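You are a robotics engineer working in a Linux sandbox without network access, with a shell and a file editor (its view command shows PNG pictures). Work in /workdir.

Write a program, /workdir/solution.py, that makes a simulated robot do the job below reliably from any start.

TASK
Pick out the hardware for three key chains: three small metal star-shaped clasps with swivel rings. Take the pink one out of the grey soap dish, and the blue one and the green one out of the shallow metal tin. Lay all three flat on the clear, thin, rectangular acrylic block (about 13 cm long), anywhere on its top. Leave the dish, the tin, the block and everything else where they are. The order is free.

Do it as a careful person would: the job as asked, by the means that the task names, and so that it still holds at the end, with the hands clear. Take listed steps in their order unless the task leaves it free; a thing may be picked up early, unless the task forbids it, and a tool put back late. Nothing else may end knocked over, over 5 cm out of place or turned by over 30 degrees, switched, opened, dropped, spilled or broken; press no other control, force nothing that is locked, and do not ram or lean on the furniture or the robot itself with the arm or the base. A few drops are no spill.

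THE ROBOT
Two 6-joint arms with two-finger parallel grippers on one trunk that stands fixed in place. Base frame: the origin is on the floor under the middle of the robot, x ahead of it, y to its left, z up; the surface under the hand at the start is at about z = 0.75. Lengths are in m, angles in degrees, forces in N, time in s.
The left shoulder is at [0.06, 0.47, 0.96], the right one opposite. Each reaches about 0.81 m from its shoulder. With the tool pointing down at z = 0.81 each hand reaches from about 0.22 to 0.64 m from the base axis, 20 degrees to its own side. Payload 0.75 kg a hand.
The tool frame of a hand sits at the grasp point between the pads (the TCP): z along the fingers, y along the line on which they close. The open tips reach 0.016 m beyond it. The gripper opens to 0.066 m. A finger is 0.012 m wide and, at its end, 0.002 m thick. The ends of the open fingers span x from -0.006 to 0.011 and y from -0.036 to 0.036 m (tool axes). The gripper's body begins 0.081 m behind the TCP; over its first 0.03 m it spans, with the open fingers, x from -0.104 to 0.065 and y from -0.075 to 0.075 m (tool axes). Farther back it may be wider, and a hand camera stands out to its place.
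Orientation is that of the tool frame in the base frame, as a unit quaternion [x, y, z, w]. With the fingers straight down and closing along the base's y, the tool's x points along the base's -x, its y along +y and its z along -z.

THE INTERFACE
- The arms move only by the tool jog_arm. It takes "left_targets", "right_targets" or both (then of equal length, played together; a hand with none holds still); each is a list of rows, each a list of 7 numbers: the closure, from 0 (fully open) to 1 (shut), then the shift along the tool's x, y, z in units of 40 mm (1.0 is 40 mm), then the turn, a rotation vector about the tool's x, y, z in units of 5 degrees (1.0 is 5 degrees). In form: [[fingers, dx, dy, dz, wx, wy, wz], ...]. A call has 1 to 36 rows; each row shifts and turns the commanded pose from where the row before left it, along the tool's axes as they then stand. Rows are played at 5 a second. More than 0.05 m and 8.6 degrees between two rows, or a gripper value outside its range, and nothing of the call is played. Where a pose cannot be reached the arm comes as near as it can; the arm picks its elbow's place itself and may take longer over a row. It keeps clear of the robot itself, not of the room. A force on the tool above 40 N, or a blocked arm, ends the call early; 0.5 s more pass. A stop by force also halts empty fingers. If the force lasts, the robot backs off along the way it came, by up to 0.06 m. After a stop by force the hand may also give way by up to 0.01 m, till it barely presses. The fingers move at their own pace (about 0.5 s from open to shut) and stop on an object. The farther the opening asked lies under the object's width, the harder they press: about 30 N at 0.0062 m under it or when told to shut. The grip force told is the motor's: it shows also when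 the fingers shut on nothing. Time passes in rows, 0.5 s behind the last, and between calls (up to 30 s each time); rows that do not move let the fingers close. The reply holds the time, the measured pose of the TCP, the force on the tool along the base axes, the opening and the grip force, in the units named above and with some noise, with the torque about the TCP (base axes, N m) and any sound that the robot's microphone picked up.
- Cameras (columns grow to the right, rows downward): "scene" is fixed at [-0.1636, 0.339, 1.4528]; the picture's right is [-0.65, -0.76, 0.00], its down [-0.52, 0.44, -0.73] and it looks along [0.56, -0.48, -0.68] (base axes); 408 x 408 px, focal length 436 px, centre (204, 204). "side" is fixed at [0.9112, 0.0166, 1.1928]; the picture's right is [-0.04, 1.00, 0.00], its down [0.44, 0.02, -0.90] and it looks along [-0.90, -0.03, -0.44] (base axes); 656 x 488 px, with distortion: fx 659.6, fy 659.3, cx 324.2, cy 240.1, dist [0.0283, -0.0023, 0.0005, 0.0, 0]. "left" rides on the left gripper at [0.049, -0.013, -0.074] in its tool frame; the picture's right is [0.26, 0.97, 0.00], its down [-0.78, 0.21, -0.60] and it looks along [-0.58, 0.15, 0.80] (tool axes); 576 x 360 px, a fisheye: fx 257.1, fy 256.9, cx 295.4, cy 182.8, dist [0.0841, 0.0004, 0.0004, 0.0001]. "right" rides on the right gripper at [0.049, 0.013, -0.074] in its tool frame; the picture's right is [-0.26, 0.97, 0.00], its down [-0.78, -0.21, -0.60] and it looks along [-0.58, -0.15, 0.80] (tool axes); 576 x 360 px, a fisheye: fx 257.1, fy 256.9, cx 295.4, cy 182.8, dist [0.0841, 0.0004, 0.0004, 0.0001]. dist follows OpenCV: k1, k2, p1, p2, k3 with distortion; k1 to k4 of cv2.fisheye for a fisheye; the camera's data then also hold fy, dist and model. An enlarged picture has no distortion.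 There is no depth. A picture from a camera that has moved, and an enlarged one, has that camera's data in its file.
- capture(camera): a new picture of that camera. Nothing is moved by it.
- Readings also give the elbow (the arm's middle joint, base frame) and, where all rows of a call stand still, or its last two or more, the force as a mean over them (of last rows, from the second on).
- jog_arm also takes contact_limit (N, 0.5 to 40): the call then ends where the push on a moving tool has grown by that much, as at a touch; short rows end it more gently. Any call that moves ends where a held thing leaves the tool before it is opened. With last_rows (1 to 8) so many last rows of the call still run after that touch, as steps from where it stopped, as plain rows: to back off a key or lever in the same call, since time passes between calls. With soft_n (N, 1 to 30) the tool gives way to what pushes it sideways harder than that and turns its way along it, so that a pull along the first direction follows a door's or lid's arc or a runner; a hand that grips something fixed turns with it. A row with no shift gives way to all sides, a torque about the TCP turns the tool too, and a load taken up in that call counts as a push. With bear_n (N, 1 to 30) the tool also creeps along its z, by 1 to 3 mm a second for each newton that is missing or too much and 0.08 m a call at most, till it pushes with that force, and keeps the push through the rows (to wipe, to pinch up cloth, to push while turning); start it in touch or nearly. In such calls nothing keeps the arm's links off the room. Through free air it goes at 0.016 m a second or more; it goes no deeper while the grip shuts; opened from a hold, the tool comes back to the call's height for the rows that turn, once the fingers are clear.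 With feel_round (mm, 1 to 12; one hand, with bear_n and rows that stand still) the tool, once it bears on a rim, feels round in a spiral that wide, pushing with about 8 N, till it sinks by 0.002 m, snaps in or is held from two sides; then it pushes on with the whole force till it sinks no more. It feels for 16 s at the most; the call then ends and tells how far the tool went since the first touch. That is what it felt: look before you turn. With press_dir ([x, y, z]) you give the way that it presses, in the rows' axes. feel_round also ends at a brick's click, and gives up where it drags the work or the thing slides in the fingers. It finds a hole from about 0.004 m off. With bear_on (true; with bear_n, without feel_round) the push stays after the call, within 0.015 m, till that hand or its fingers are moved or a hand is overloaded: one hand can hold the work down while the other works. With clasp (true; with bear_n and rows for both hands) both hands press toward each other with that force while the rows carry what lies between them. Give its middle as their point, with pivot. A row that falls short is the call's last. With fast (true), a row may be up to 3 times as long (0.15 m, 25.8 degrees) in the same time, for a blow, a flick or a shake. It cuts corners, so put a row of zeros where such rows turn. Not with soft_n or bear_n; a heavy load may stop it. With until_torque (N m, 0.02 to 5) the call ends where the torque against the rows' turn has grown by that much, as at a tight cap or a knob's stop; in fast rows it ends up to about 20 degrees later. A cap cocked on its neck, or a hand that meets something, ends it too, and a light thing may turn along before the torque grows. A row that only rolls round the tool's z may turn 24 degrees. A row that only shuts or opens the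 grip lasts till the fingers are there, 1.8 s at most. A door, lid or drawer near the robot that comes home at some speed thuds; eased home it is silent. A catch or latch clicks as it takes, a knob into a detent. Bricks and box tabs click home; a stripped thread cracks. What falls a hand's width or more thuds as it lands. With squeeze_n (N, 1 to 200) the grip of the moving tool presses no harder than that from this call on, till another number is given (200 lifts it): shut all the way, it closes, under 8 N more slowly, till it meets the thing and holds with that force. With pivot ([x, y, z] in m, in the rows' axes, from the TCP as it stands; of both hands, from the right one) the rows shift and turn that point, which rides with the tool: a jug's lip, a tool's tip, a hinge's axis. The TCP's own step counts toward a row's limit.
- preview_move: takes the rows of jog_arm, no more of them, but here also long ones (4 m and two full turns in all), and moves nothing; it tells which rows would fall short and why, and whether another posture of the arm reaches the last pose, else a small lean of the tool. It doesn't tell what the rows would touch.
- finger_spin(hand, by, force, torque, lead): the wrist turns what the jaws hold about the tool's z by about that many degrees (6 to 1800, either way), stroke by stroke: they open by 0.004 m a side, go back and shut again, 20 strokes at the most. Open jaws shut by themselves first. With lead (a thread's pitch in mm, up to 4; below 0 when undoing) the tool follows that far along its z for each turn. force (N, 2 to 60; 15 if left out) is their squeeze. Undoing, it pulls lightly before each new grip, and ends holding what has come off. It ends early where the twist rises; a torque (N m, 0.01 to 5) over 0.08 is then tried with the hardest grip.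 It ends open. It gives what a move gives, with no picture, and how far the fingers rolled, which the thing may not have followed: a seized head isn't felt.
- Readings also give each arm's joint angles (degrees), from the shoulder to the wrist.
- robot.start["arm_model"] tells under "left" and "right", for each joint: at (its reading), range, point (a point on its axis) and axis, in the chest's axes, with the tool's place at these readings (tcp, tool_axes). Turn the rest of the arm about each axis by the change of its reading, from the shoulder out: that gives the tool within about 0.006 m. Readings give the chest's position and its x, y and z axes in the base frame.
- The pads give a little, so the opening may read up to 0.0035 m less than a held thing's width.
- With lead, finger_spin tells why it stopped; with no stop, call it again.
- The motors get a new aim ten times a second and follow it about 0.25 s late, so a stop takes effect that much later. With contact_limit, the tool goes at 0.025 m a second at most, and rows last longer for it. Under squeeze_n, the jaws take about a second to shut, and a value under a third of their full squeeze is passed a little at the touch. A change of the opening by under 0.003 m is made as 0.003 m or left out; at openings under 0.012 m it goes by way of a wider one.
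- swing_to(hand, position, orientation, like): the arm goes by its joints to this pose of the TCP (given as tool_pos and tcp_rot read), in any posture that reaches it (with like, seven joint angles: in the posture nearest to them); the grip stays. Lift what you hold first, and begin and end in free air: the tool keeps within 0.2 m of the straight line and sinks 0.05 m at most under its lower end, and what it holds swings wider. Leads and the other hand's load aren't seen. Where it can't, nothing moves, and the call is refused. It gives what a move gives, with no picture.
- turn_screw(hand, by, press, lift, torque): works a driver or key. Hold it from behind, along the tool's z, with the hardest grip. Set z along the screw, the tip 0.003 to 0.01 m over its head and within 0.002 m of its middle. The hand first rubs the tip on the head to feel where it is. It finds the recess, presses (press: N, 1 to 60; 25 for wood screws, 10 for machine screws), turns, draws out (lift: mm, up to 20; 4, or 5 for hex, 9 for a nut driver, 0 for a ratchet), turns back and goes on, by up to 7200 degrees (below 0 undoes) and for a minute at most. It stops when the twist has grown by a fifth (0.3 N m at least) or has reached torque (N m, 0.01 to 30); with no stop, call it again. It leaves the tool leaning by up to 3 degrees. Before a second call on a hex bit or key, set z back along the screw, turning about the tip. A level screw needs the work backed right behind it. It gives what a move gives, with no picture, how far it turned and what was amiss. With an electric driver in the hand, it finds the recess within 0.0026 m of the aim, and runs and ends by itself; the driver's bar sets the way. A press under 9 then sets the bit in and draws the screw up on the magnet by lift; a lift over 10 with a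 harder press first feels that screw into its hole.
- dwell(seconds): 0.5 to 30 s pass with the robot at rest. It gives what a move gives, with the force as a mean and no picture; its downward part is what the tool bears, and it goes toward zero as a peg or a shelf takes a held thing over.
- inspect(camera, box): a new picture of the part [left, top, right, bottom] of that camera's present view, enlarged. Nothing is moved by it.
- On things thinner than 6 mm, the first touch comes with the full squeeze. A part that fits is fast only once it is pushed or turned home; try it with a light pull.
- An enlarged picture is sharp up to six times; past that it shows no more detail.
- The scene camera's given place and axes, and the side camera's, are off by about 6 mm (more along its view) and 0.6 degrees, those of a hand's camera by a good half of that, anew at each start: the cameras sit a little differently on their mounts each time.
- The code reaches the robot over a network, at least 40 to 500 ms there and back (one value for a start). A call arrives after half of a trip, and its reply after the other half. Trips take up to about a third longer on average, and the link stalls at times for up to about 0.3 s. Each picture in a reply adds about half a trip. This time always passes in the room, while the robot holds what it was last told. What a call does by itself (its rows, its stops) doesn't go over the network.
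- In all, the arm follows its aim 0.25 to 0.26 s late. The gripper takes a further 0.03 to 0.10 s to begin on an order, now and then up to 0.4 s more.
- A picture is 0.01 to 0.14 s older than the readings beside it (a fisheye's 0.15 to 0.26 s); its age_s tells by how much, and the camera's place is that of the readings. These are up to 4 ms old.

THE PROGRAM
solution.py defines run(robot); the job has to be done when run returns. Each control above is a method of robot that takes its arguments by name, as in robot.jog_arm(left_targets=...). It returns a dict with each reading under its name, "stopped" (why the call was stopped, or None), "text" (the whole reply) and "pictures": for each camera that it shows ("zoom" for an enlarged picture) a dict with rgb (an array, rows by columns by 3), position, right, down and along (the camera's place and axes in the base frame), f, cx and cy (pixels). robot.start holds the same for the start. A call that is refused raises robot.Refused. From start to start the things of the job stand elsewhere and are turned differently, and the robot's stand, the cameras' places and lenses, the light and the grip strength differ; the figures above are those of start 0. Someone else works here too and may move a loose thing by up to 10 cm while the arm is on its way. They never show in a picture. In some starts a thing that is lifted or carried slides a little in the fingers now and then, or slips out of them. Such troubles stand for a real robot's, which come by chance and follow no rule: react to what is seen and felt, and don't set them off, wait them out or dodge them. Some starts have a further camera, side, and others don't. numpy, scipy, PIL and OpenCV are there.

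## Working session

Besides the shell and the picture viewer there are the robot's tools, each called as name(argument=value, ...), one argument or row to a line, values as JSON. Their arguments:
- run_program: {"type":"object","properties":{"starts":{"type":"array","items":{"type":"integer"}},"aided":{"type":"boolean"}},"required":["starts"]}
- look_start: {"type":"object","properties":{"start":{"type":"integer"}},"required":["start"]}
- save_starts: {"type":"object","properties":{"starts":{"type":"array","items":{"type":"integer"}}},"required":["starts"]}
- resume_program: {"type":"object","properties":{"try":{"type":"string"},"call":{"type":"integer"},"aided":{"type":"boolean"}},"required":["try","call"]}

Start 0 reads:
clock: 0.0
left_tool_pos: [0.3633, 0.2075, 1.0079]
left_tcp_rot: [0.001, 1.0, 0.004, -0.004]
left_wrist_force: [0.1, -0.5, 0.0]
left_wrist_torque: [0.01, 0.02, 0.01]
left_width: 0.0659
left_grasp_force: 0.1
left_joint angles: [40.9, 9.0, 0.0, 88.5, 0.0, 83.2, 40.8]
left_elbow: [0.1401, 0.401, 1.2472]
right_tool_pos: [0.3179, -0.1554, 1.052]
right_tcp_rot: [0.0, 1.0, -0.004, -0.003]
right_wrist_force: [0.7, -0.3, 0.0]
right_wrist_torque: [-0.02, 0.0, 0.0]
right_width: 0.0659
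right_grasp_force: 0.0
right_joint angles: [50.6, 9.7, 0.0, 79.2, 0.0, 91.8, 50.5]
right_elbow: [0.129, -0.3861, 1.246]
chest position: [0.0001, -0.0, 0.96]
chest axes: [[1.0, -0.0002, 0.0], [0.0002, 1.0, 0.0], [0.0, 0.0, 1.0]]
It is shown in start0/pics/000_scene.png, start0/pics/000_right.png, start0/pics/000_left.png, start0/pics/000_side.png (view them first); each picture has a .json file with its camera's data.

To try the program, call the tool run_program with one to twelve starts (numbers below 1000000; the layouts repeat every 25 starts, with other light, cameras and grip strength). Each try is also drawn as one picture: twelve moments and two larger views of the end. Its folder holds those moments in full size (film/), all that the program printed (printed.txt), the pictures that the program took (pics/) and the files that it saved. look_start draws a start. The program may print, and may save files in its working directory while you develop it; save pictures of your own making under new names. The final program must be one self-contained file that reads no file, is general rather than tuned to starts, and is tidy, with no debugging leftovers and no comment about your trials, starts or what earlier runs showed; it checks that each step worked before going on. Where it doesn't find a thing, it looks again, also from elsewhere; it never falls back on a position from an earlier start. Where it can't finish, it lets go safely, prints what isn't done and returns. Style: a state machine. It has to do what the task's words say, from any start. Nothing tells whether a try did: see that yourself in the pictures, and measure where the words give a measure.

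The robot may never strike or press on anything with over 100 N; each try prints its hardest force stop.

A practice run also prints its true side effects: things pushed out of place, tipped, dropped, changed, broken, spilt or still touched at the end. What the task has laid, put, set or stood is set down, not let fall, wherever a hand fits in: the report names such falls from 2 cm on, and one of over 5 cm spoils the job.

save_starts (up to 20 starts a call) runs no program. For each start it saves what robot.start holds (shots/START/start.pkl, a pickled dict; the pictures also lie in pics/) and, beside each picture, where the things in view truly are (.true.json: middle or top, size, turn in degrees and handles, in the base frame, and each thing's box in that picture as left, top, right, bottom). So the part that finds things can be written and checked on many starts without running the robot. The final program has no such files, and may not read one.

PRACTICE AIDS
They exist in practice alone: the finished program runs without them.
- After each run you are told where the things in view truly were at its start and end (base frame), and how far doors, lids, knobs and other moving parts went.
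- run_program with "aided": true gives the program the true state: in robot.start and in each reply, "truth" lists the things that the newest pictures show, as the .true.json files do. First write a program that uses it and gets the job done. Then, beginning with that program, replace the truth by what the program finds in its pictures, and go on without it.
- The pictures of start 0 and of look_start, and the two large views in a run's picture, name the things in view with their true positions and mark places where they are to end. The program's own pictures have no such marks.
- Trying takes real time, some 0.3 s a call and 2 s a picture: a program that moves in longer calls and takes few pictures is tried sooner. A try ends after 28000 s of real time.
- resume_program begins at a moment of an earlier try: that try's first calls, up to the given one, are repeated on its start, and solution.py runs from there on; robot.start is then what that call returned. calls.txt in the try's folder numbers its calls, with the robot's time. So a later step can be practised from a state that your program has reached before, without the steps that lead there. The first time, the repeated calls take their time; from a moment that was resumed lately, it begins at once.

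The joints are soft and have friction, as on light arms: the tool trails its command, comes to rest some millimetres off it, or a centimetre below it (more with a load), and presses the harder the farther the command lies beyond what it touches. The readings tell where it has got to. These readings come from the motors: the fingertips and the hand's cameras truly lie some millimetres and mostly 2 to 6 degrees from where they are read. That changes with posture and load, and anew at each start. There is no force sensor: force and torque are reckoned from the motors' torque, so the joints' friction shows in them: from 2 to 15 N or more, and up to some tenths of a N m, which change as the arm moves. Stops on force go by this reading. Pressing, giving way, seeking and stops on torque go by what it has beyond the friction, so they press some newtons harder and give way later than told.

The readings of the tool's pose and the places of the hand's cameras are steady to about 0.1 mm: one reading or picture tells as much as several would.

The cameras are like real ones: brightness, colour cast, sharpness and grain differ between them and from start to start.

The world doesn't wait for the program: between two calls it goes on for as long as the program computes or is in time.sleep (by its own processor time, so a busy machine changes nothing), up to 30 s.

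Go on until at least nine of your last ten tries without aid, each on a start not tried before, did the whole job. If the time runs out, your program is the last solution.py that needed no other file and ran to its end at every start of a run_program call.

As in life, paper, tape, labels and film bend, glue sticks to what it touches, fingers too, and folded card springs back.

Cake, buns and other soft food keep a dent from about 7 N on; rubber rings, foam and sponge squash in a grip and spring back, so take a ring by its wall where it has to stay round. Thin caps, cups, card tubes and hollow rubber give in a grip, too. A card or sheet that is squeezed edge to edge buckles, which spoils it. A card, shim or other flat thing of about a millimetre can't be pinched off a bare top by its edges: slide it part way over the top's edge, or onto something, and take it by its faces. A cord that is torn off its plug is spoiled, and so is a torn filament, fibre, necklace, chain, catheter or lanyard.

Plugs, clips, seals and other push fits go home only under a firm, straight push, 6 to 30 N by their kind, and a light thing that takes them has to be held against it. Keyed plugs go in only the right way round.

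```bash
cd /workdir; ls -laR . | head -50; cat start0/pics/*.json; nproc; free -g; python3 -c "import sys, numpy, scipy, cv2, PIL; print(sys.version, numpy.__version__, scipy.__version__, cv2.__version__)"; pip list 2>/dev/null
```

```text
.:
total 16
drwxr-xr-x  4 agent agent 4096 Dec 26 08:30 .
drwxr-xr-x 22 root  root  4096 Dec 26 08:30 ..
drwxr-xr-x  2 agent agent 4096 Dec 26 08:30 pics
drwxr-xr-x  3 agent agent 4096 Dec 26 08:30 start0

./pics:
total 8
drwxr-xr-x 2 agent agent 4096 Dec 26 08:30 .
drwxr-xr-x 4 agent agent 4096 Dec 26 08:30 ..

./start0:
total 12
drwxr-xr-x 3 agent agent 4096 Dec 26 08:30 .
drwxr-xr-x 4 agent agent 4096 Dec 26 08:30 ..
drwxr-xr-x 2 agent agent 4096 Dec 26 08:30 pics

./start0/pics:
total 1336
drwxr-xr-x 2 agent agent   4096 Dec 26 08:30 .
drwxr-xr-x 3 agent agent   4096 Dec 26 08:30 ..
-rw-r--r-- 1 agent agent    273 Jan  1  1970 000_left.json
-rw-r--r-- 1 agent agent 281486 Jan  1  1970 000_left.png
-rw-r--r-- 1 agent agent    274 Jan  1  1970 000_right.json
-rw-r--r-- 1 agent agent 308070 Jan  1  1970 000_right.png
-rw-r--r-- 1 agent agent    199 Jan  1  1970 000_scene.json
-rw-r--r-- 1 agent agent 258142 Jan  1  1970 000_scene.png
-rw-r--r-- 1 agent agent    270 Jan  1  1970 000_side.json
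-rw-r--r-- 1 agent agent 484458 Jan  1  1970 000_side.png
{"position": [0.3156, 0.1939, 1.0828], "right": [-0.2552, 0.9669, 0.0107], "down": [0.7808, 0.1996, 0.5921], "along": [0.5703, 0.1594, -0.8058], "f": 257.1, "cx": 295.4, "cy": 182.8, "fy": 256.9, "dist": [0.0841, 0.0004, 0.0004, 0.0001], "model": "fisheye", "age_s": 0.227}{"position": [0.2702, -0.1417, 1.1265], "right": [0.255, 0.9669, -0.0096], "down": [0.7798, -0.1998, 0.5933], "along": [0.5718, -0.1588, -0.8049], "f": 257.1, "cx": 295.4, "cy": 182.8, "fy": 256.9, "dist": [0.0841, 0.0004, 0.0004, 0.0001], "model": "fisheye", "age_s": 0.23}{"position": [-0.1636, 0.339, 1.4528], "right": [-0.6486, -0.7611, 0.0], "down": [-0.5179, 0.4413, -0.7328], "along": [0.5578, -0.4753, -0.6804], "f": 435.7, "cx": 204.0, "cy": 204.0, "age_s": 0.088}{"position": [0.9112, 0.0166, 1.1928], "right": [-0.0365, 0.9993, 0.0], "down": [0.4356, 0.0159, -0.9], "along": [-0.8994, -0.0329, -0.4359], "f": 659.6, "cx": 324.2, "cy": 240.1, "fy": 659.3, "dist": [0.0283, -0.0023, 0.0005, 0.0, 0], "model": "radial", "age_s": 0.087}2
               total        used        free      shared  buff/cache   available
Mem:               3           0           3           0           0           3
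Swap:              0           0           0
3.13.15 (main, Aug  5 2026, 12:25:43) [GCC 15.3.0] 2.3.5 1.16.1 4.12.0
```

View /workdir/start0/pics/000_scene.png

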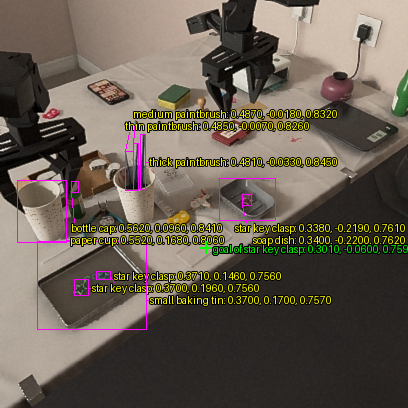

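View /workdir/start0/pics/000_right.png

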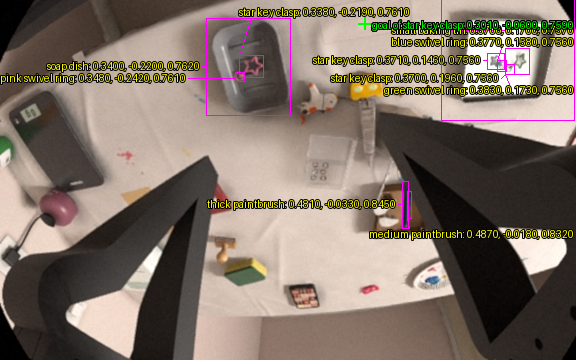

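View /workdir/start0/pics/000_left.png

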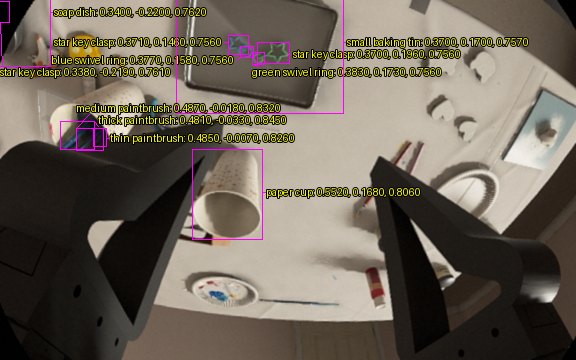

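View /workdir/start0/pics/000_side.png

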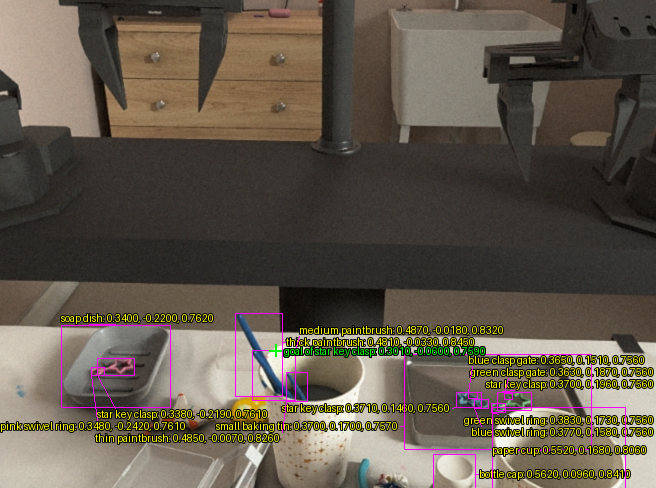

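save_starts(
  starts=[0,1,2,3,4,5,6,7,8,9,10,11],
)

```text
shots/0: start.pkl, pics/000_scene.true.json, pics/000_right.true.json, pics/000_left.true.json, pics/000_side.true.json
shots/1: start.pkl, pics/000_scene.true.json, pics/000_right.true.json, pics/000_left.true.json, pics/000_side.true.json
shots/2: start.pkl, pics/000_scene.true.json, pics/000_right.true.json, pics/000_left.true.json, pics/000_side.true.json
shots/3: start.pkl, pics/000_scene.true.json, pics/000_right.true.json, pics/000_left.true.json, pics/000_side.true.json
shots/4: start.pkl, pics/000_scene.true.json, pics/000_right.true.json, pics/000_left.true.json, pics/000_side.true.json
shots/5: start.pkl, pics/000_scene.true.json, pics/000_right.true.json, pics/000_left.true.json, pics/000_side.true.json
shots/6: start.pkl, pics/000_scene.true.json, pics/000_right.true.json, pics/000_left.true.json, pics/000_side.true.json
shots/7: start.pkl, pics/000_scene.true.json, pics/000_right.true.json, pics/000_left.true.json, pics/000_side.true.json
shots/8: start.pkl, pics/000_scene.true.json, pics/000_right.true.json, pics/000_left.true.json, pics/000_side.true.json
shots/9: start.pkl, pics/000_scene.true.json, pics/000_right.true.json, pics/000_left.true.json, pics/000_side.true.json
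shots/10: start.pkl, pics/000_scene.true.json, pics/000_right.true.json, pics/000_left.true.json, pics/000_side.true.json
shots/11: start.pkl, pics/000_scene.true.json, pics/000_right.true.json, pics/000_left.true.json, pics/000_side.true.json
```

```bash
cd /workdir; ls shots/0 shots/0/pics; for f in shots/0/pics/*.true.json; do echo $f; cat $f; echo; done; python3 -c "
import pickle
d=pickle.load(open('shots/0/start.pkl','rb'))
for k,v in d.items():
    if k!='pictures': print(k, repr(v))
    else:
        for c,p in v.items(): print(c, {a:(b if a!='rgb' else b.shape) for a,b in p.items()})
"
```

```text
shots/0:
pics
start.pkl

shots/0/pics:
000_left.json
000_left.png
000_left.true.json
000_right.json
000_right.png
000_right.true.json
000_scene.json
000_scene.png
000_scene.true.json
000_side.json
000_side.png
000_side.true.json
shots/0/pics/000_left.true.json
{"time_s": 0.0, "things": [{"name": "star key clasp", "centre": [0.338, -0.219, 0.761], "size": [0.028, 0.028, 0.003], "yaw": -95.0, "tilt": 1, "foot_top_z": [0.759, 0.763], "box": [-4, 1, 9, 22]}, {"name": "acrylic block", "top": [0.301, -0.06, 0.759], "size": [0.116, 0.045], "yaw": -87.0}, {"name": "star key clasp", "centre": [0.371, 0.146, 0.756], "size": [0.024, 0.022, 0.003], "yaw": -90.0, "tilt": 0, "foot_top_z": [0.754, 0.757], "box": [228, 35, 248, 54]}, {"name": "star key clasp", "centre": [0.37, 0.196, 0.756], "size": [0.028, 0.028, 0.003], "yaw": -90.0, "tilt": 0, "foot_top_z": [0.754, 0.757], "box": [257, 42, 289, 63]}, {"name": "green clasp gate", "centre": [0.363, 0.187, 0.756], "moves": "turns", "axis": [0.0, 0.0, -1.0], "pivot": [0.369, 0.188, 0.756], "now": -0.0, "shut_open": [0.0, 28.0]}, {"name": "green swivel ring", "centre": [0.383, 0.173, 0.756], "moves": "turns", "axis": [0.5, -0.87, 0.0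], "pivot": [0.38, 0.178, 0.756], "now": 0.0, "shut_open": [0.0, 360.0], "box": [252, 52, 264, 64]}, {"name": "blue swivel ring", "centre": [0.377, 0.158, 0.756], "moves": "turns", "axis": [0.41, 0.91, 0.0], "pivot": [0.375, 0.153, 0.756], "now": -0.0, "shut_open": [0.0, 360.0], "box": [240, 46, 253, 57]}, {"name": "small baking tin", "centre": [0.37, 0.17, 0.757], "size": [0.17, 0.13, 0.014], "yaw": -90.0, "tilt": 0, "foot_top_z": [0.75, 0.764], "box": [176, -23, 343, 113]}, {"name": "blue clasp gate", "centre": [0.365, 0.151, 0.756], "moves": "turns", "axis": [0.0, 0.0, 1.0], "pivot": [0.37, 0.156, 0.756], "now": -0.0, "shut_open": [0.0, 28.0]}, {"name": "bottle cap", "centre": [0.562, 0.096, 0.841], "size": [0.027, 0.027, 0.022], "yaw": -43.0, "tilt": 0, "foot_top_z": [0.83, 0.852]}, {"name": "paper cup", "centre": [0.552, 0.168, 0.806], "size": [0.083, 0.083, 0.113], "yaw": -90.0, "tilt": 0, "foot_top_z": [0.75, 0.863], "box": [192, 149, 262, 239]}, {"name": "thick paintbrush", "centre": [0.481, -0.033, 0.845], "size": [0.189, 0.007, 0.007], "yaw": 124.0, "tilt": 69, "foot_top_z": [0.755, 0.934], "box": [60, 121, 94, 149]}, {"name": "soap dish", "centre": [0.34, -0.22, 0.762], "size": [0.125, 0.09, 0.024], "yaw": 0.0, "tilt": 0, "foot_top_z": [0.75, 0.774], "box": [-16, -44, 50, 66]}, {"name": "pink swivel ring", "centre": [0.348, -0.242, 0.761], "moves": "turns", "axis": [0.42, -0.91, -0.01], "pivot": [0.346, -0.237, 0.761], "now": 2.8, "shut_open": [0.0, 360.0]}, {"name": "thin paintbrush", "centre": [0.485, -0.007, 0.826], "size": [0.159, 0.004, 0.004], "yaw": 154.0, "tilt": 61, "foot_top_z": [0.756, 0.897], "box": [93, 128, 106, 146]}, {"name": "medium paintbrush", "centre": [0.487, -0.018, 0.832], "size": [0.171, 0.006, 0.006], "yaw": 127.0, "tilt": 62, "foot_top_z":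 [0.755, 0.909], "box": [76, 128, 103, 150]}]}
shots/0/pics/000_right.true.json
{"time_s": 0.0, "things": [{"name": "star key clasp", "centre": [0.338, -0.219, 0.761], "size": [0.028, 0.028, 0.003], "yaw": -95.0, "tilt": 1, "foot_top_z": [0.759, 0.763], "box": [239, 55, 263, 77]}, {"name": "acrylic block", "top": [0.301, -0.06, 0.759], "size": [0.116, 0.045], "yaw": -87.0}, {"name": "star key clasp", "centre": [0.371, 0.146, 0.756], "size": [0.024, 0.022, 0.003], "yaw": -90.0, "tilt": 0, "foot_top_z": [0.754, 0.757], "box": [487, 53, 504, 69]}, {"name": "star key clasp", "centre": [0.37, 0.196, 0.756], "size": [0.028, 0.028, 0.003], "yaw": -90.0, "tilt": 0, "foot_top_z": [0.754, 0.757], "box": [505, 48, 529, 74]}, {"name": "green clasp gate", "centre": [0.363, 0.187, 0.756], "moves": "turns", "axis": [0.0, 0.0, -1.0], "pivot": [0.369, 0.188, 0.756], "now": -0.0, "shut_open": [0.0, 28.0]}, {"name": "green swivel ring", "centre": [0.383, 0.173, 0.756], "moves": "turns", "axis": [0.5, -0.87, 0.0], "pivot": [0.38, 0.178, 0.756], "now": 0.0, "shut_open": [0.0, 360.0], "box": [505, 64, 514, 74]}, {"name": "blue swivel ring", "centre": [0.377, 0.158, 0.756], "moves": "turns", "axis": [0.41, 0.91, 0.0], "pivot": [0.375, 0.153, 0.756], "now": -0.0, "shut_open": [0.0, 360.0], "box": [497, 60, 506, 71]}, {"name": "small baking tin", "centre": [0.37, 0.17, 0.757], "size": [0.17, 0.13, 0.014], "yaw": -90.0, "tilt": 0, "foot_top_z": [0.75, 0.764], "box": [441, -10, 574, 120]}, {"name": "blue clasp gate", "centre": [0.365, 0.151, 0.756], "moves": "turns", "axis": [0.0, 0.0, 1.0], "pivot": [0.37, 0.156, 0.756], "now": -0.0, "shut_open": [0.0, 28.0]}, {"name": "bottle cap", "centre": [0.562, 0.096, 0.841], "size": [0.027, 0.027, 0.022], "yaw": -43.0, "tilt": 0, "foot_top_z": [0.83, 0.852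]}, {"name": "paper cup", "centre": [0.552, 0.168, 0.806], "size": [0.083, 0.083, 0.113], "yaw": -90.0, "tilt": 0, "foot_top_z": [0.75, 0.863]}, {"name": "thick paintbrush", "centre": [0.481, -0.033, 0.845], "size": [0.189, 0.007, 0.007], "yaw": 124.0, "tilt": 69, "foot_top_z": [0.755, 0.934], "box": [402, 181, 408, 228]}, {"name": "soap dish", "centre": [0.34, -0.22, 0.762], "size": [0.125, 0.09, 0.024], "yaw": 0.0, "tilt": 0, "foot_top_z": [0.75, 0.774], "box": [206, 18, 290, 115]}, {"name": "pink swivel ring", "centre": [0.348, -0.242, 0.761], "moves": "turns", "axis": [0.42, -0.91, -0.01], "pivot": [0.346, -0.237, 0.761], "now": 2.8, "shut_open": [0.0, 360.0], "box": [235, 72, 244, 81]}, {"name": "thin paintbrush", "centre": [0.485, -0.007, 0.826], "size": [0.159, 0.004, 0.004], "yaw": 154.0, "tilt": 61, "foot_top_z": [0.756, 0.897]}, {"name": "medium paintbrush", "centre": [0.487, -0.018, 0.832], "size": [0.171, 0.006, 0.006], "yaw": 127.0, "tilt": 62, "foot_top_z": [0.755, 0.909], "box": [407, 191, 411, 218]}]}
shots/0/pics/000_scene.true.json
{"time_s": 0.0, "things": [{"name": "star key clasp", "centre": [0.338, -0.219, 0.761], "size": [0.028, 0.028, 0.003], "yaw": -95.0, "tilt": 1, "foot_top_z": [0.759, 0.763], "box": [242, 194, 251, 205]}, {"name": "acrylic block", "top": [0.301, -0.06, 0.759], "size": [0.116, 0.045], "yaw": -87.0}, {"name": "star key clasp", "centre": [0.371, 0.146, 0.756], "size": [0.024, 0.022, 0.003], "yaw": -90.0, "tilt": 0, "foot_top_z": [0.754, 0.757], "box": [96, 271, 110, 279]}, {"name": "star key clasp", "centre": [0.37, 0.196, 0.756], "size": [0.028, 0.028, 0.003], "yaw": -90.0, "tilt": 0, "foot_top_z": [0.754, 0.757], "box": [74, 279, 88, 295]}, {"name": "green clasp gate", "centre": [0.363, 0.187, 0.756], "moves": "turns", "axis":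 [0.0, 0.0, -1.0], "pivot": [0.369, 0.188, 0.756], "now": -0.0, "shut_open": [0.0, 28.0]}, {"name": "green swivel ring", "centre": [0.383, 0.173, 0.756], "moves": "turns", "axis": [0.5, -0.87, 0.0], "pivot": [0.38, 0.178, 0.756], "now": 0.0, "shut_open": [0.0, 360.0]}, {"name": "blue swivel ring", "centre": [0.377, 0.158, 0.756], "moves": "turns", "axis": [0.41, 0.91, 0.0], "pivot": [0.375, 0.153, 0.756], "now": -0.0, "shut_open": [0.0, 360.0]}, {"name": "small baking tin", "centre": [0.37, 0.17, 0.757], "size": [0.17, 0.13, 0.014], "yaw": -90.0, "tilt": 0, "foot_top_z": [0.75, 0.764], "box": [37, 241, 146, 329]}, {"name": "blue clasp gate", "centre": [0.365, 0.151, 0.756], "moves": "turns", "axis": [0.0, 0.0, 1.0], "pivot": [0.37, 0.156, 0.756], "now": -0.0, "shut_open": [0.0, 28.0]}, {"name": "bottle cap", "centre": [0.562, 0.096, 0.841], "size": [0.027, 0.027, 0.022], "yaw": -43.0, "tilt": 0, "foot_top_z": [0.83, 0.852], "box": [71, 181, 78, 192]}, {"name": "paper cup", "centre": [0.552, 0.168, 0.806], "size": [0.083, 0.083, 0.113], "yaw": -90.0, "tilt": 0, "foot_top_z": [0.75, 0.863], "box": [17, 180, 66, 242]}, {"name": "thick paintbrush", "centre": [0.481, -0.033, 0.845], "size": [0.189, 0.007, 0.007], "yaw": 124.0, "tilt": 69, "foot_top_z": [0.755, 0.934], "box": [140, 134, 145, 189]}, {"name": "soap dish", "centre": [0.34, -0.22, 0.762], "size": [0.125, 0.09, 0.024], "yaw": 0.0, "tilt": 0, "foot_top_z": [0.75, 0.774], "box": [219, 178, 275, 220]}, {"name": "pink swivel ring", "centre": [0.348, -0.242, 0.761], "moves": "turns", "axis": [0.42, -0.91, -0.01], "pivot": [0.346, -0.237, 0.761], "now": 2.8, "shut_open": [0.0, 360.0]}, {"name": "thin paintbrush", "centre": [0.485, -0.007, 0.826], "size": [0.159, 0.004, 0.004], "yaw": 154.0, "tilt": 61, "foot_top_z": [0.756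, 0.897], "box": [125, 151, 133, 190]}, {"name": "medium paintbrush", "centre": [0.487, -0.018, 0.832], "size": [0.171, 0.006, 0.006], "yaw": 127.0, "tilt": 62, "foot_top_z": [0.755, 0.909], "box": [133, 143, 138, 190]}]}
shots/0/pics/000_side.true.json
{"time_s": 0.0, "things": [{"name": "star key clasp", "centre": [0.338, -0.219, 0.761], "size": [0.028, 0.028, 0.003], "yaw": -95.0, "tilt": 1, "foot_top_z": [0.759, 0.763], "box": [97, 358, 134, 375]}, {"name": "acrylic block", "top": [0.301, -0.06, 0.759], "size": [0.116, 0.045], "yaw": -87.0}, {"name": "star key clasp", "centre": [0.371, 0.146, 0.756], "size": [0.024, 0.022, 0.003], "yaw": -90.0, "tilt": 0, "foot_top_z": [0.754, 0.757], "box": [456, 392, 481, 407]}, {"name": "star key clasp", "centre": [0.37, 0.196, 0.756], "size": [0.028, 0.028, 0.003], "yaw": -90.0, "tilt": 0, "foot_top_z": [0.754, 0.757], "box": [497, 392, 531, 410]}, {"name": "green clasp gate", "centre": [0.363, 0.187, 0.756], "moves": "turns", "axis": [0.0, 0.0, -1.0], "pivot": [0.369, 0.188, 0.756], "now": -0.0, "shut_open": [0.0, 28.0], "box": [504, 393, 512, 399]}, {"name": "green swivel ring", "centre": [0.383, 0.173, 0.756], "moves": "turns", "axis": [0.5, -0.87, 0.0], "pivot": [0.38, 0.178, 0.756], "now": 0.0, "shut_open": [0.0, 360.0], "box": [491, 403, 505, 412]}, {"name": "blue swivel ring", "centre": [0.377, 0.158, 0.756], "moves": "turns", "axis": [0.41, 0.91, 0.0], "pivot": [0.375, 0.153, 0.756], "now": -0.0, "shut_open": [0.0, 360.0], "box": [474, 399, 488, 408]}, {"name": "small baking tin", "centre": [0.37, 0.17, 0.757], "size": [0.17, 0.13, 0.014], "yaw": -90.0, "tilt": 0, "foot_top_z": [0.75, 0.764], "box": [404, 354, 591, 449]}, {"name": "blue clasp gate", "centre": [0.365, 0.151, 0.756], "moves": "turns", "axis": [0.0, 0.0, 1.0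], "pivot": [0.37, 0.156, 0.756], "now": -0.0, "shut_open": [0.0, 28.0], "box": [468, 392, 477, 398]}, {"name": "bottle cap", "centre": [0.562, 0.096, 0.841], "size": [0.027, 0.027, 0.022], "yaw": -43.0, "tilt": 0, "foot_top_z": [0.83, 0.852], "box": [433, 454, 475, 491]}, {"name": "paper cup", "centre": [0.552, 0.168, 0.806], "size": [0.083, 0.083, 0.113], "yaw": -90.0, "tilt": 0, "foot_top_z": [0.75, 0.863], "box": [492, 407, 625, 492]}, {"name": "thick paintbrush", "centre": [0.481, -0.033, 0.845], "size": [0.189, 0.007, 0.007], "yaw": 124.0, "tilt": 69, "foot_top_z": [0.755, 0.934], "box": [235, 313, 282, 396]}, {"name": "soap dish", "centre": [0.34, -0.22, 0.762], "size": [0.125, 0.09, 0.024], "yaw": 0.0, "tilt": 0, "foot_top_z": [0.75, 0.774], "box": [61, 325, 170, 407]}, {"name": "pink swivel ring", "centre": [0.348, -0.242, 0.761], "moves": "turns", "axis": [0.42, -0.91, -0.01], "pivot": [0.346, -0.237, 0.761], "now": 2.8, "shut_open": [0.0, 360.0], "box": [91, 367, 104, 375]}, {"name": "thin paintbrush", "centre": [0.485, -0.007, 0.826], "size": [0.159, 0.004, 0.004], "yaw": 154.0, "tilt": 61, "foot_top_z": [0.756, 0.897], "box": [286, 372, 307, 401]}, {"name": "medium paintbrush", "centre": [0.487, -0.018, 0.832], "size": [0.171, 0.006, 0.006], "yaw": 127.0, "tilt": 62, "foot_top_z": [0.755, 0.909], "box": [252, 350, 295, 400]}]}
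stopped None
text 'clock: 0.0\nleft_tool_pos: [0.3633, 0.2075, 1.0079]\nleft_tcp_rot: [0.001, 1.0, 0.004, -0.004]\nleft_wrist_force: [0.1, -0.5, 0.0]\nleft_wrist_torque: [0.01, 0.02, 0.01]\nleft_width: 0.0659\nleft_grasp_force: 0.1\nleft_joint angles: [40.9, 9.0, 0.0, 88.5, 0.0, 83.2, 40.8]\nleft_elbow: [0.1401, 0.401, 1.2472]\nright_tool_pos: [0.3179, -0.1554, 1.052]\nright_tcp_rot: [0.0, 1.0, -0.004, -0.003]\nright_wrist_force: [0.7, -0.3, 0.0]\nright_wrist_torque: [-0.02, 0.0, 0.0]\nright_width: 0.0659\nright_grasp_force: 0.0\nright_joint angles: [50.6, 9.7, 0.0, 79.2, 0.0, 91.8, 50.5]\nright_elbow: [0.129, -0.3861, 1.246]\nchest position: [0.0001, -0.0, 0.96]\nchest axes: [[1.0, -0.0002, 0.0], [0.0002, 1.0, 0.0], [0.0, 0.0, 1.0]]'
clock 0.0
left_tool_pos [0.3633, 0.2075, 1.0079]
left_tcp_rot [0.001, 1.0, 0.004, -0.004]
left_wrist_force [0.1, -0.5, 0.0]
left_wrist_torque [0.01, 0.02, 0.01]
left_width 0.0659
left_grasp_force 0.1
left_joint angles [40.9, 9.0, 0.0, 88.5, 0.0, 83.2, 40.8]
left_elbow [0.1401, 0.401, 1.2472]
right_tool_pos [0.3179, -0.1554, 1.052]
right_tcp_rot [0.0, 1.0, -0.004, -0.003]
right_wrist_force [0.7, -0.3, 0.0]
right_wrist_torque [-0.02, 0.0, 0.0]
right_width 0.0659
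right_grasp_force 0.0
right_joint angles [50.6, 9.7, 0.0, 79.2, 0.0, 91.8, 50.5]
right_elbow [0.129, -0.3861, 1.246]
chest position [0.0001, -0.0, 0.96]
chest axes [[1.0, -0.0002, 0.0], [0.0002, 1.0, 0.0], [0.0, 0.0, 1.0]]
scene {'position': array([-0.1636,  0.339 ,  1.4528]), 'right': array([-0.6486, -0.7611,  0.    ]), 'down': array([-0.5179,  0.4413, -0.7328]), 'along': array([ 0.5578, -0.4753, -0.6804]), 'f': 435.7, 'cx': 204.0, 'cy': 204.0, 'age_s': 0.088, 'rgb': (408, 408, 3)}
right {'position': array([ 0.2702, -0.1417,  1.1265]), 'right': array([ 0.255 ,  0.9669, -0.0096]), 'down': array([ 0.7798, -0.1998,  0.5933]), 'along': array([ 0.5718, -0.1588, -0.8049]), 'f': 257.1, 'cx': 295.4, 'cy': 182.8, 'fy': 256.9, 'dist': array([0.0841, 0.0004, 0.0004, 0.0001]), 'model': 'fisheye', 'age_s': 0.23, 'rgb': (360, 576, 3)}
left {'position': array([0.3156, 0.1939, 1.0828]), 'right': array([-0.2552,  0.9669,  0.0107]), 'down': array([0.7808, 0.1996, 0.5921]), 'along': array([ 0.5703,  0.1594, -0.8058]), 'f': 257.1, 'cx': 295.4, 'cy': 182.8, 'fy': 256.9, 'dist': array([0.0841, 0.0004, 0.0004, 0.0001]), 'model': 'fisheye', 'age_s': 0.227, 'rgb': (360, 576, 3)}
side {'position': array([0.9112, 0.0166, 1.1928]), 'right': array([-0.0365,  0.9993,  0.    ]), 'down': array([ 0.4356,  0.0159, -0.9   ]), 'along': array([-0.8994, -0.0329, -0.4359]), 'f': 659.6, 'cx': 324.2, 'cy': 240.1, 'fy': 659.3, 'dist': array([ 0.0283, -0.0023,  0.0005,  0.    ,  0.    ]), 'model': 'radial', 'age_s': 0.087, 'rgb': (488, 656, 3)}
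arm_model {'left': {'at': [40.86, 9.02, 0.0, 88.51, -0.02, 83.2, 40.76], 'range': [[-175.0, 175.0], [-104.0, 70.0], [0.0, 0.0], [2.0, 178.0], [-175.0, 175.0], [-105.0, 126.0], [-175.0, 175.0]], 'point': [[0.06, 0.47, -0.048], [0.06, 0.47, 0.0], [0.06, 0.47, 0.0], [0.1401, 0.4007, 0.287], [0.29, 0.271, 0.2607], [0.365, 0.2062, 0.2476], [0.364, 0.2071, 0.1429]], 'axis': [[0.0, 0.0, -1.0], [0.6542, 0.7563, 0.0], [0.0, 0.0, 0.0], [0.6542, 0.7563, 0.0], [-0.7498, 0.6486, 0.131], [0.6543, 0.7562, 0.0004], [0.0094, -0.0087, 0.9999]], 'slides': [False, False, False, False, False, False, False], 'tcp': [0.3632, 0.2079, 0.0479], 'tool_axes': [[-1.0, 0.0011, 0.0086], [0.0011, 1.0, 0.0087], [-0.0086, 0.0087, -0.9999]]}, 'right': {'at': [50.62, 9.67, 0.0, 79.2, 0.03, 91.79, 50.55], 'range': [[-175.0, 175.0], [-104.0, 70.0], [0.0, 0.0], [2.0, 178.0], [-175.0, 175.0], [-105.0, 126.0], [-175.0, 175.0]], 'point': [[0.06, -0.47, -0.0481], [0.06, -0.47, 0.0], [0.06, -0.47, 0.0], [0.1292, -0.3857, 0.2857], [0.2561, -0.2311, 0.2897], [0.3195, -0.1538, 0.2916], [0.3187, -0.1547, 0.1869]], 'axis': [[0.0, 0.0, 1.0], [-0.773, 0.6344, 0.0], [0.0, 0.0, 0.0], [-0.773, 0.6344, 0.0], [0.6343, 0.7728, 0.0197], [-0.773, 0.6344, 0.0006], [-0.0077, -0.0085, -0.9999]], 'slides': [False, False, False, False, False, False, False], 'tcp': [0.318, -0.1555, 0.0919], 'tool_axes': [[-1.0, -0.0005, 0.007], [-0.0006, 1.0, -0.0085], [-0.007, -0.0085, -0.9999]]}}
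```

```bash
cd /workdir; mkdir -p dev; cat > dev/summ.py <<'E'
import json,glob,pickle,sys,os
for s in sorted(int(x) for x in os.listdir('shots')):
    d=pickle.load(open(f'shots/{s}/start.pkl','rb'))
    th={}
    for f in glob.glob(f'shots/{s}/pics/*.true.json'):
        for t in json.load(open(f))['things']:
            th[(t['name'],tuple(t.get('centre',t.get('top'))))]=t
    print('== start',s,list(d['pictures']),d['left_tool_pos'],d['right_tool_pos'],d['chest position'], 'shoulder', d['arm_model']['left']['point'][1], 'scene', d['pictures']['scene']['position'])
    for (n,c),t in sorted(th.items()):
        if 'brush' in n or 'gate' in n or 'cap' in n: continue
        print('   ',n,c,t.get('size'),t.get('yaw'),t.get('tilt'),t.get('axis',''))
E
python3 dev/summ.py
python3 - <<'E'
from PIL import Image
import os
for cam,name in (('scene','a'),):
    W=Image.new('RGB',(408*4,408*3))
    for s in range(12):
        W.paste(Image.open(f'/workdir/shots/{s}/pics/000_{cam}.png').resize((408,408)),(408*(s%4),408*(s//4)))
    W.save(f'/workdir/dev/m_{cam}.png')
E
```

```text
== start 0 ['scene', 'right', 'left', 'side'] [0.3633, 0.2075, 1.0079] [0.3179, -0.1554, 1.052] [0.0001, -0.0, 0.96] shoulder [0.06, 0.47, 0.0] scene [-0.1636  0.339   1.4528]
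    acrylic block (0.301, -0.06, 0.759) [0.116, 0.045] -87.0 None 
    blue swivel ring (0.377, 0.158, 0.756) None None None [0.41, 0.91, 0.0]
    green swivel ring (0.383, 0.173, 0.756) None None None [0.5, -0.87, 0.0]
    paper cup (0.552, 0.168, 0.806) [0.083, 0.083, 0.113] -90.0 0 
    pink swivel ring (0.348, -0.242, 0.761) None None None [0.42, -0.91, -0.01]
    small baking tin (0.37, 0.17, 0.757) [0.17, 0.13, 0.014] -90.0 0 
    soap dish (0.34, -0.22, 0.762) [0.125, 0.09, 0.024] 0.0 0 
    star key clasp (0.338, -0.219, 0.761) [0.028, 0.028, 0.003] -95.0 1 
    star key clasp (0.37, 0.196, 0.756) [0.028, 0.028, 0.003] -90.0 0 
    star key clasp (0.371, 0.146, 0.756) [0.024, 0.022, 0.003] -90.0 0 
== start 1 ['scene', 'right', 'left', 'side'] [0.4021, 0.2448, 0.9612] [0.378, -0.1772, 0.9553] [0.0, -0.0, 0.9599] shoulder [0.06, 0.47, 0.0] scene [-0.0494 -0.3698  1.5038]
    acrylic block (0.303, -0.031, 0.759) [0.116, 0.045] -47.0 None 
    blue swivel ring (0.377, 0.158, 0.756) None None None [0.41, 0.91, 0.0]
    charm clasp (0.407, -0.137, 0.752) None None None [0.54, -0.84, 0.0]
    clay cat charm (0.41, -0.14, 0.757) [0.067, 0.063, 0.007] -90.0 0 
    green swivel ring (0.383, 0.173, 0.756) None None None [0.5, -0.87, 0.0]
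    pink swivel ring (0.348, -0.242, 0.761) None None None [0.42, -0.91, -0.01]
    small baking tin (0.37, 0.17, 0.757) [0.17, 0.13, 0.014] -90.0 0 
    soap dish (0.34, -0.22, 0.762) [0.125, 0.09, 0.024] 0.0 0 
    star key clasp (0.338, -0.219, 0.761) [0.028, 0.028, 0.003] -95.0 1 
    star key clasp (0.37, 0.196, 0.756) [0.028, 0.028, 0.003] -90.0 0 
    star key clasp (0.371, 0.146, 0.756) [0.024, 0.022, 0.003] -90.0 0 
    yellow swivel ring (0.405, -0.117, 0.752) None None None [0.0, 0.0, 1.0]
== start 2 ['scene', 'right', 'left', 'side'] [0.369, 0.1969, 0.9809] [0.3372, -0.1078, 1.0335] [0.0002, -0.0, 0.96] shoulder [0.06, 0.47, 0.0] scene [ 0.7827 -0.0462  1.4048]
    acrylic block (0.295, -0.004, 0.759) [0.116, 0.045] 11.0 None 
    bear key charm (0.396, -0.067, 0.754) [0.051, 0.038, 0.008] -90.0 0 
    blue swivel ring (0.377, 0.158, 0.756) None None None [0.41, 0.91, 0.0]
    crumpled tissue (0.493, 0.061, 0.757) None None None 
    green swivel ring (0.383, 0.173, 0.756) None None None [0.5, -0.87, 0.0]
    paint bottle (0.562, 0.096, 0.796) [0.033, 0.033, 0.092] -43.0 0 
    paper cup (0.552, 0.168, 0.806) [0.083, 0.083, 0.113] -90.0 0 
    paper rinse cup (0.469, -0.008, 0.806) [0.083, 0.083, 0.113] -90.0 0 
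    small baking tin (0.37, 0.17, 0.757) [0.17, 0.13, 0.014] -90.0 0 
    star key clasp (0.338, -0.219, 0.761) [0.028, 0.028, 0.003] -95.0 1 
    star key clasp (0.37, 0.196, 0.756) [0.028, 0.028, 0.003] -90.0 0 
    star key clasp (0.371, 0.146, 0.756) [0.024, 0.022, 0.003] -90.0 0 
== start 3 ['scene', 'right', 'left', 'side'] [0.3818, 0.1712, 0.9649] [0.3412, -0.0952, 1.0031] [0.0001, -0.0001, 0.9598] shoulder [0.06, 0.47, 0.0] scene [ 0.6686 -0.0397  1.5099]
    acrylic block (0.29, -0.023, 0.759) [0.116, 0.045] 56.0 None 
    bear key charm (0.396, -0.067, 0.754) [0.051, 0.038, 0.008] -90.0 0 
    blue swivel ring (0.377, 0.158, 0.756) None None None [0.41, 0.91, 0.0]
    green swivel ring (0.383, 0.173, 0.756) None None None [0.5, -0.87, 0.0]
    paper cup (0.552, 0.168, 0.806) [0.083, 0.083, 0.113] -90.0 0 
    paper rinse cup (0.469, -0.009, 0.806) [0.083, 0.083, 0.113] -90.0 0 
    small baking tin (0.37, 0.17, 0.757) [0.17, 0.13, 0.014] -90.0 0 
    star key clasp (0.338, -0.219, 0.761) [0.028, 0.028, 0.003] -95.0 1 
    star key clasp (0.37, 0.196, 0.756) [0.028, 0.028, 0.003] -90.0 0 
    star key clasp (0.371, 0.146, 0.756) [0.024, 0.022, 0.003] -90.0 0 
== start 4 ['scene', 'right', 'left', 'side'] [0.355, 0.2217, 1.0542] [0.3313, -0.1251, 1.0397] [0.0, -0.0, 0.9599] shoulder [0.06, 0.47, 0.0] scene [ 0.7157 -0.0389  1.4708]
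    acrylic block (0.296, -0.032, 0.754) [0.124, 0.049, 0.009] 54.0 0 
    acrylic block (0.296, -0.032, 0.759) [0.116, 0.045] 54.0 None 
    bear key charm (0.396, -0.067, 0.754) [0.051, 0.038, 0.008] -90.0 0 
    clay cat charm (0.41, -0.14, 0.757) [0.067, 0.063, 0.007] -90.0 0 
    green swivel ring (0.383, 0.173, 0.756) None None None [0.5, -0.87, 0.0]
    paper rinse cup (0.469, -0.009, 0.806) [0.083, 0.083, 0.113] -90.0 0 
    soap dish (0.34, -0.22, 0.762) [0.125, 0.09, 0.024] 0.0 0 
    star key clasp (0.338, -0.219, 0.761) [0.028, 0.028, 0.003] -95.0 1 
    star key clasp (0.37, 0.196, 0.756) [0.028, 0.028, 0.003] -90.0 0 
    star key clasp (0.371, 0.146, 0.756) [0.024, 0.022, 0.003] -90.0 0 
    yellow swivel ring (0.405, -0.117, 0.752) None None None [0.0, 0.0, 1.0]
== start 5 ['scene', 'right', 'left', 'side'] [0.3812, 0.2592, 0.9743] [0.2843, -0.0564, 1.0426] [-0.0001, 0.0001, 0.9598] shoulder [0.06, 0.47, 0.0] scene [0.8206 0.0869 1.3115]
    acrylic block (0.238, -0.034, 0.759) [0.116, 0.045] 92.0 None 
    blue swivel ring (0.327, 0.208, 0.756) None None None [0.41, 0.91, 0.0]
    crumpled tissue (0.443, 0.111, 0.757) None None None 
    green swivel ring (0.333, 0.223, 0.756) None None None [0.5, -0.87, 0.0]
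    jewellery pliers (0.471, 0.124, 0.754) [0.104, 0.079, 0.008] -90.0 0 
    paint bottle (0.512, 0.146, 0.796) [0.033, 0.033, 0.092] -43.0 0 
    paper cup (0.502, 0.218, 0.806) [0.083, 0.083, 0.113] -90.0 0 
    small baking tin (0.32, 0.22, 0.757) [0.17, 0.13, 0.014] -90.0 0 
    star key clasp (0.288, -0.169, 0.761) [0.028, 0.028, 0.003] -95.0 1 
    star key clasp (0.32, 0.246, 0.756) [0.028, 0.028, 0.003] -90.0 0 
    star key clasp (0.321, 0.196, 0.756) [0.024, 0.022, 0.003] -90.0 0 
== start 6 ['scene', 'right', 'left', 'side'] [0.3633, 0.2074, 1.0175] [0.3292, -0.1298, 1.0412] [-0.0001, -0.0, 0.9599] shoulder [0.06, 0.47, 0.0] scene [0.6874 0.0168 1.4971]
    acrylic block (0.298, -0.006, 0.759) [0.116, 0.045] 79.0 None 
    blue swivel ring (0.377, 0.158, 0.756) None None None [0.41, 0.91, 0.0]
    clay cat charm (0.41, -0.14, 0.757) [0.067, 0.063, 0.007] -90.0 0 
    green swivel ring (0.383, 0.173, 0.756) None None None [0.5, -0.87, 0.0]
    paper cup (0.552, 0.168, 0.806) [0.083, 0.083, 0.113] -90.0 0 
    small baking tin (0.37, 0.17, 0.757) [0.17, 0.13, 0.014] -90.0 0 
    soap dish (0.34, -0.22, 0.762) [0.125, 0.09, 0.024] 0.0 0 
    star key clasp (0.338, -0.219, 0.761) [0.028, 0.028, 0.003] -95.0 1 
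    star key clasp (0.37, 0.196, 0.756) [0.028, 0.028, 0.003] -90.0 0 
    star key clasp (0.371, 0.146, 0.756) [0.024, 0.022, 0.003] -90.0 0 
    yellow swivel ring (0.405, -0.117, 0.752) None None None [0.0, 0.0, 1.0]
== start 7 ['scene', 'right', 'left', 'side'] [0.3417, 0.2413, 1.0552] [0.2833, -0.0621, 1.0514] [0.0001, -0.0, 0.96] shoulder [0.06, 0.47, 0.0] scene [ 0.6443 -0.3964  1.3433]
    acrylic block (0.257, -0.009, 0.754) [0.124, 0.049, 0.009] -72.0 0 
    acrylic block (0.257, -0.009, 0.759) [0.116, 0.045] -72.0 None 
    blue swivel ring (0.327, 0.208, 0.756) None None None [0.41, 0.91, 0.0]
    green swivel ring (0.333, 0.223, 0.756) None None None [0.5, -0.87, 0.0]
    paper cup (0.502, 0.218, 0.806) [0.083, 0.083, 0.113] -90.0 0 
    paper rinse cup (0.419, 0.041, 0.806) [0.083, 0.083, 0.113] -90.0 0 
    small baking tin (0.32, 0.22, 0.757) [0.17, 0.13, 0.014] -90.0 0 
    star key clasp (0.288, -0.169, 0.761) [0.028, 0.028, 0.003] -95.0 1 
    star key clasp (0.32, 0.246, 0.756) [0.028, 0.028, 0.003] -90.0 0 
    star key clasp (0.321, 0.196, 0.756) [0.024, 0.022, 0.003] -90.0 0 
== start 8 ['scene', 'right', 'left', 'side'] [0.3217, 0.1482, 1.0059] [0.4013, -0.2379, 1.021] [0.0, -0.0002, 0.9601] shoulder [0.06, 0.47, 0.0] scene [-0.1261  0.4072  1.3358]
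    acrylic block (0.359, -0.029, 0.759) [0.116, 0.045] -5.0 None 
    bear key charm (0.446, -0.117, 0.754) [0.051, 0.038, 0.008] -90.0 0 
    blue swivel ring (0.427, 0.108, 0.756) None None None [0.41, 0.91, 0.0]
    clay cat charm (0.46, -0.19, 0.757) [0.067, 0.063, 0.007] -90.0 0 
    green swivel ring (0.433, 0.123, 0.756) None None None [0.5, -0.87, 0.0]
    pink swivel ring (0.398, -0.292, 0.761) None None None [0.42, -0.91, -0.01]
    small baking tin (0.42, 0.12, 0.757) [0.17, 0.13, 0.014] -90.0 0 
    soap dish (0.39, -0.27, 0.762) [0.125, 0.09, 0.024] 0.0 0 
    star key clasp (0.388, -0.269, 0.761) [0.028, 0.028, 0.003] -95.0 1 
    star key clasp (0.42, 0.146, 0.756) [0.028, 0.028, 0.003] -90.0 0 
    star key clasp (0.421, 0.096, 0.756) [0.024, 0.022, 0.003] -90.0 0 
    yellow swivel ring (0.455, -0.167, 0.752) None None None [0.0, 0.0, 1.0]
== start 9 ['scene', 'right', 'left', 'side'] [0.388, 0.1559, 0.974] [0.3354, -0.1128, 1.0099] [0.0001, -0.0001, 0.9598] shoulder [0.06, 0.47, 0.0] scene [-0.2193 -0.5035  1.2867]
    acrylic block (0.286, -0.017, 0.759) [0.116, 0.045] 86.0 None 
    blue swivel ring (0.377, 0.158, 0.756) None None None [0.41, 0.91, 0.0]
    crumpled tissue (0.493, 0.061, 0.757) None None None 
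    green swivel ring (0.383, 0.173, 0.756) None None None [0.5, -0.87, 0.0]
    paper cup (0.552, 0.168, 0.806) [0.083, 0.083, 0.113] -90.0 0 
    paper rinse cup (0.469, -0.009, 0.806) [0.083, 0.083, 0.113] -90.0 0 
    small baking tin (0.37, 0.17, 0.757) [0.17, 0.13, 0.014] -90.0 0 
    star key clasp (0.338, -0.219, 0.761) [0.028, 0.028, 0.003] -95.0 1 
    star key clasp (0.37, 0.196, 0.756) [0.028, 0.028, 0.003] -90.0 0 
    star key clasp (0.371, 0.146, 0.756) [0.024, 0.022, 0.003] -90.0 0 
== start 10 ['scene', 'right', 'left', 'side'] [0.3807, 0.1724, 0.9774] [0.2784, -0.0814, 1.0513] [-0.0, 0.0001, 0.9601] shoulder [0.06, 0.47, 0.0] scene [ 0.8457 -0.2762  1.7746]
    acrylic block (0.303, -0.079, 0.759) [0.116, 0.045] 93.0 None 
    blue swivel ring (0.377, 0.158, 0.756) None None None [0.41, 0.91, 0.0]
    crumpled tissue (0.493, 0.061, 0.757) None None None 
    green swivel ring (0.383, 0.173, 0.756) None None None [0.5, -0.87, 0.0]
    paper cup (0.552, 0.168, 0.806) [0.083, 0.083, 0.113] -90.0 0 
    paper rinse cup (0.469, -0.008, 0.806) [0.083, 0.083, 0.113] -90.0 0 
    small baking tin (0.37, 0.17, 0.757) [0.17, 0.13, 0.014] -90.0 0 
    star key clasp (0.338, -0.219, 0.761) [0.028, 0.028, 0.003] -95.0 1 
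    star key clasp (0.37, 0.196, 0.756) [0.028, 0.028, 0.003] -90.0 0 
    star key clasp (0.371, 0.146, 0.756) [0.024, 0.022, 0.003] -90.0 0 
== start 11 ['scene', 'right', 'left', 'side'] [0.3786, 0.1775, 0.9807] [0.3356, -0.1132, 1.0131] [-0.0001, 0.0001, 0.96] shoulder [0.06, 0.47, 0.0] scene [-0.1709  0.4876  1.3145]
    acrylic block (0.298, -0.029, 0.759) [0.116, 0.045] -164.0 None 
    blue swivel ring (0.377, 0.158, 0.756) None None None [0.41, 0.91, 0.0]
    clay cat charm (0.41, -0.14, 0.757) [0.067, 0.063, 0.007] -90.0 0 
    green swivel ring (0.383, 0.173, 0.756) None None None [0.5, -0.87, 0.0]
    paper cup (0.552, 0.168, 0.806) [0.083, 0.083, 0.113] -90.0 0 
    paper rinse cup (0.469, -0.009, 0.806) [0.083, 0.083, 0.113] -90.0 0 
    small baking tin (0.37, 0.17, 0.757) [0.17, 0.13, 0.014] -90.0 0 
    star key clasp (0.338, -0.219, 0.761) [0.028, 0.028, 0.003] -95.0 1 
    star key clasp (0.37, 0.196, 0.756) [0.028, 0.028, 0.003] -90.0 0 
    star key clasp (0.371, 0.146, 0.756) [0.024, 0.022, 0.003] -90.0 0 
    yellow swivel ring (0.405, -0.117, 0.752) None None None [0.0, 0.0, 1.0]
```

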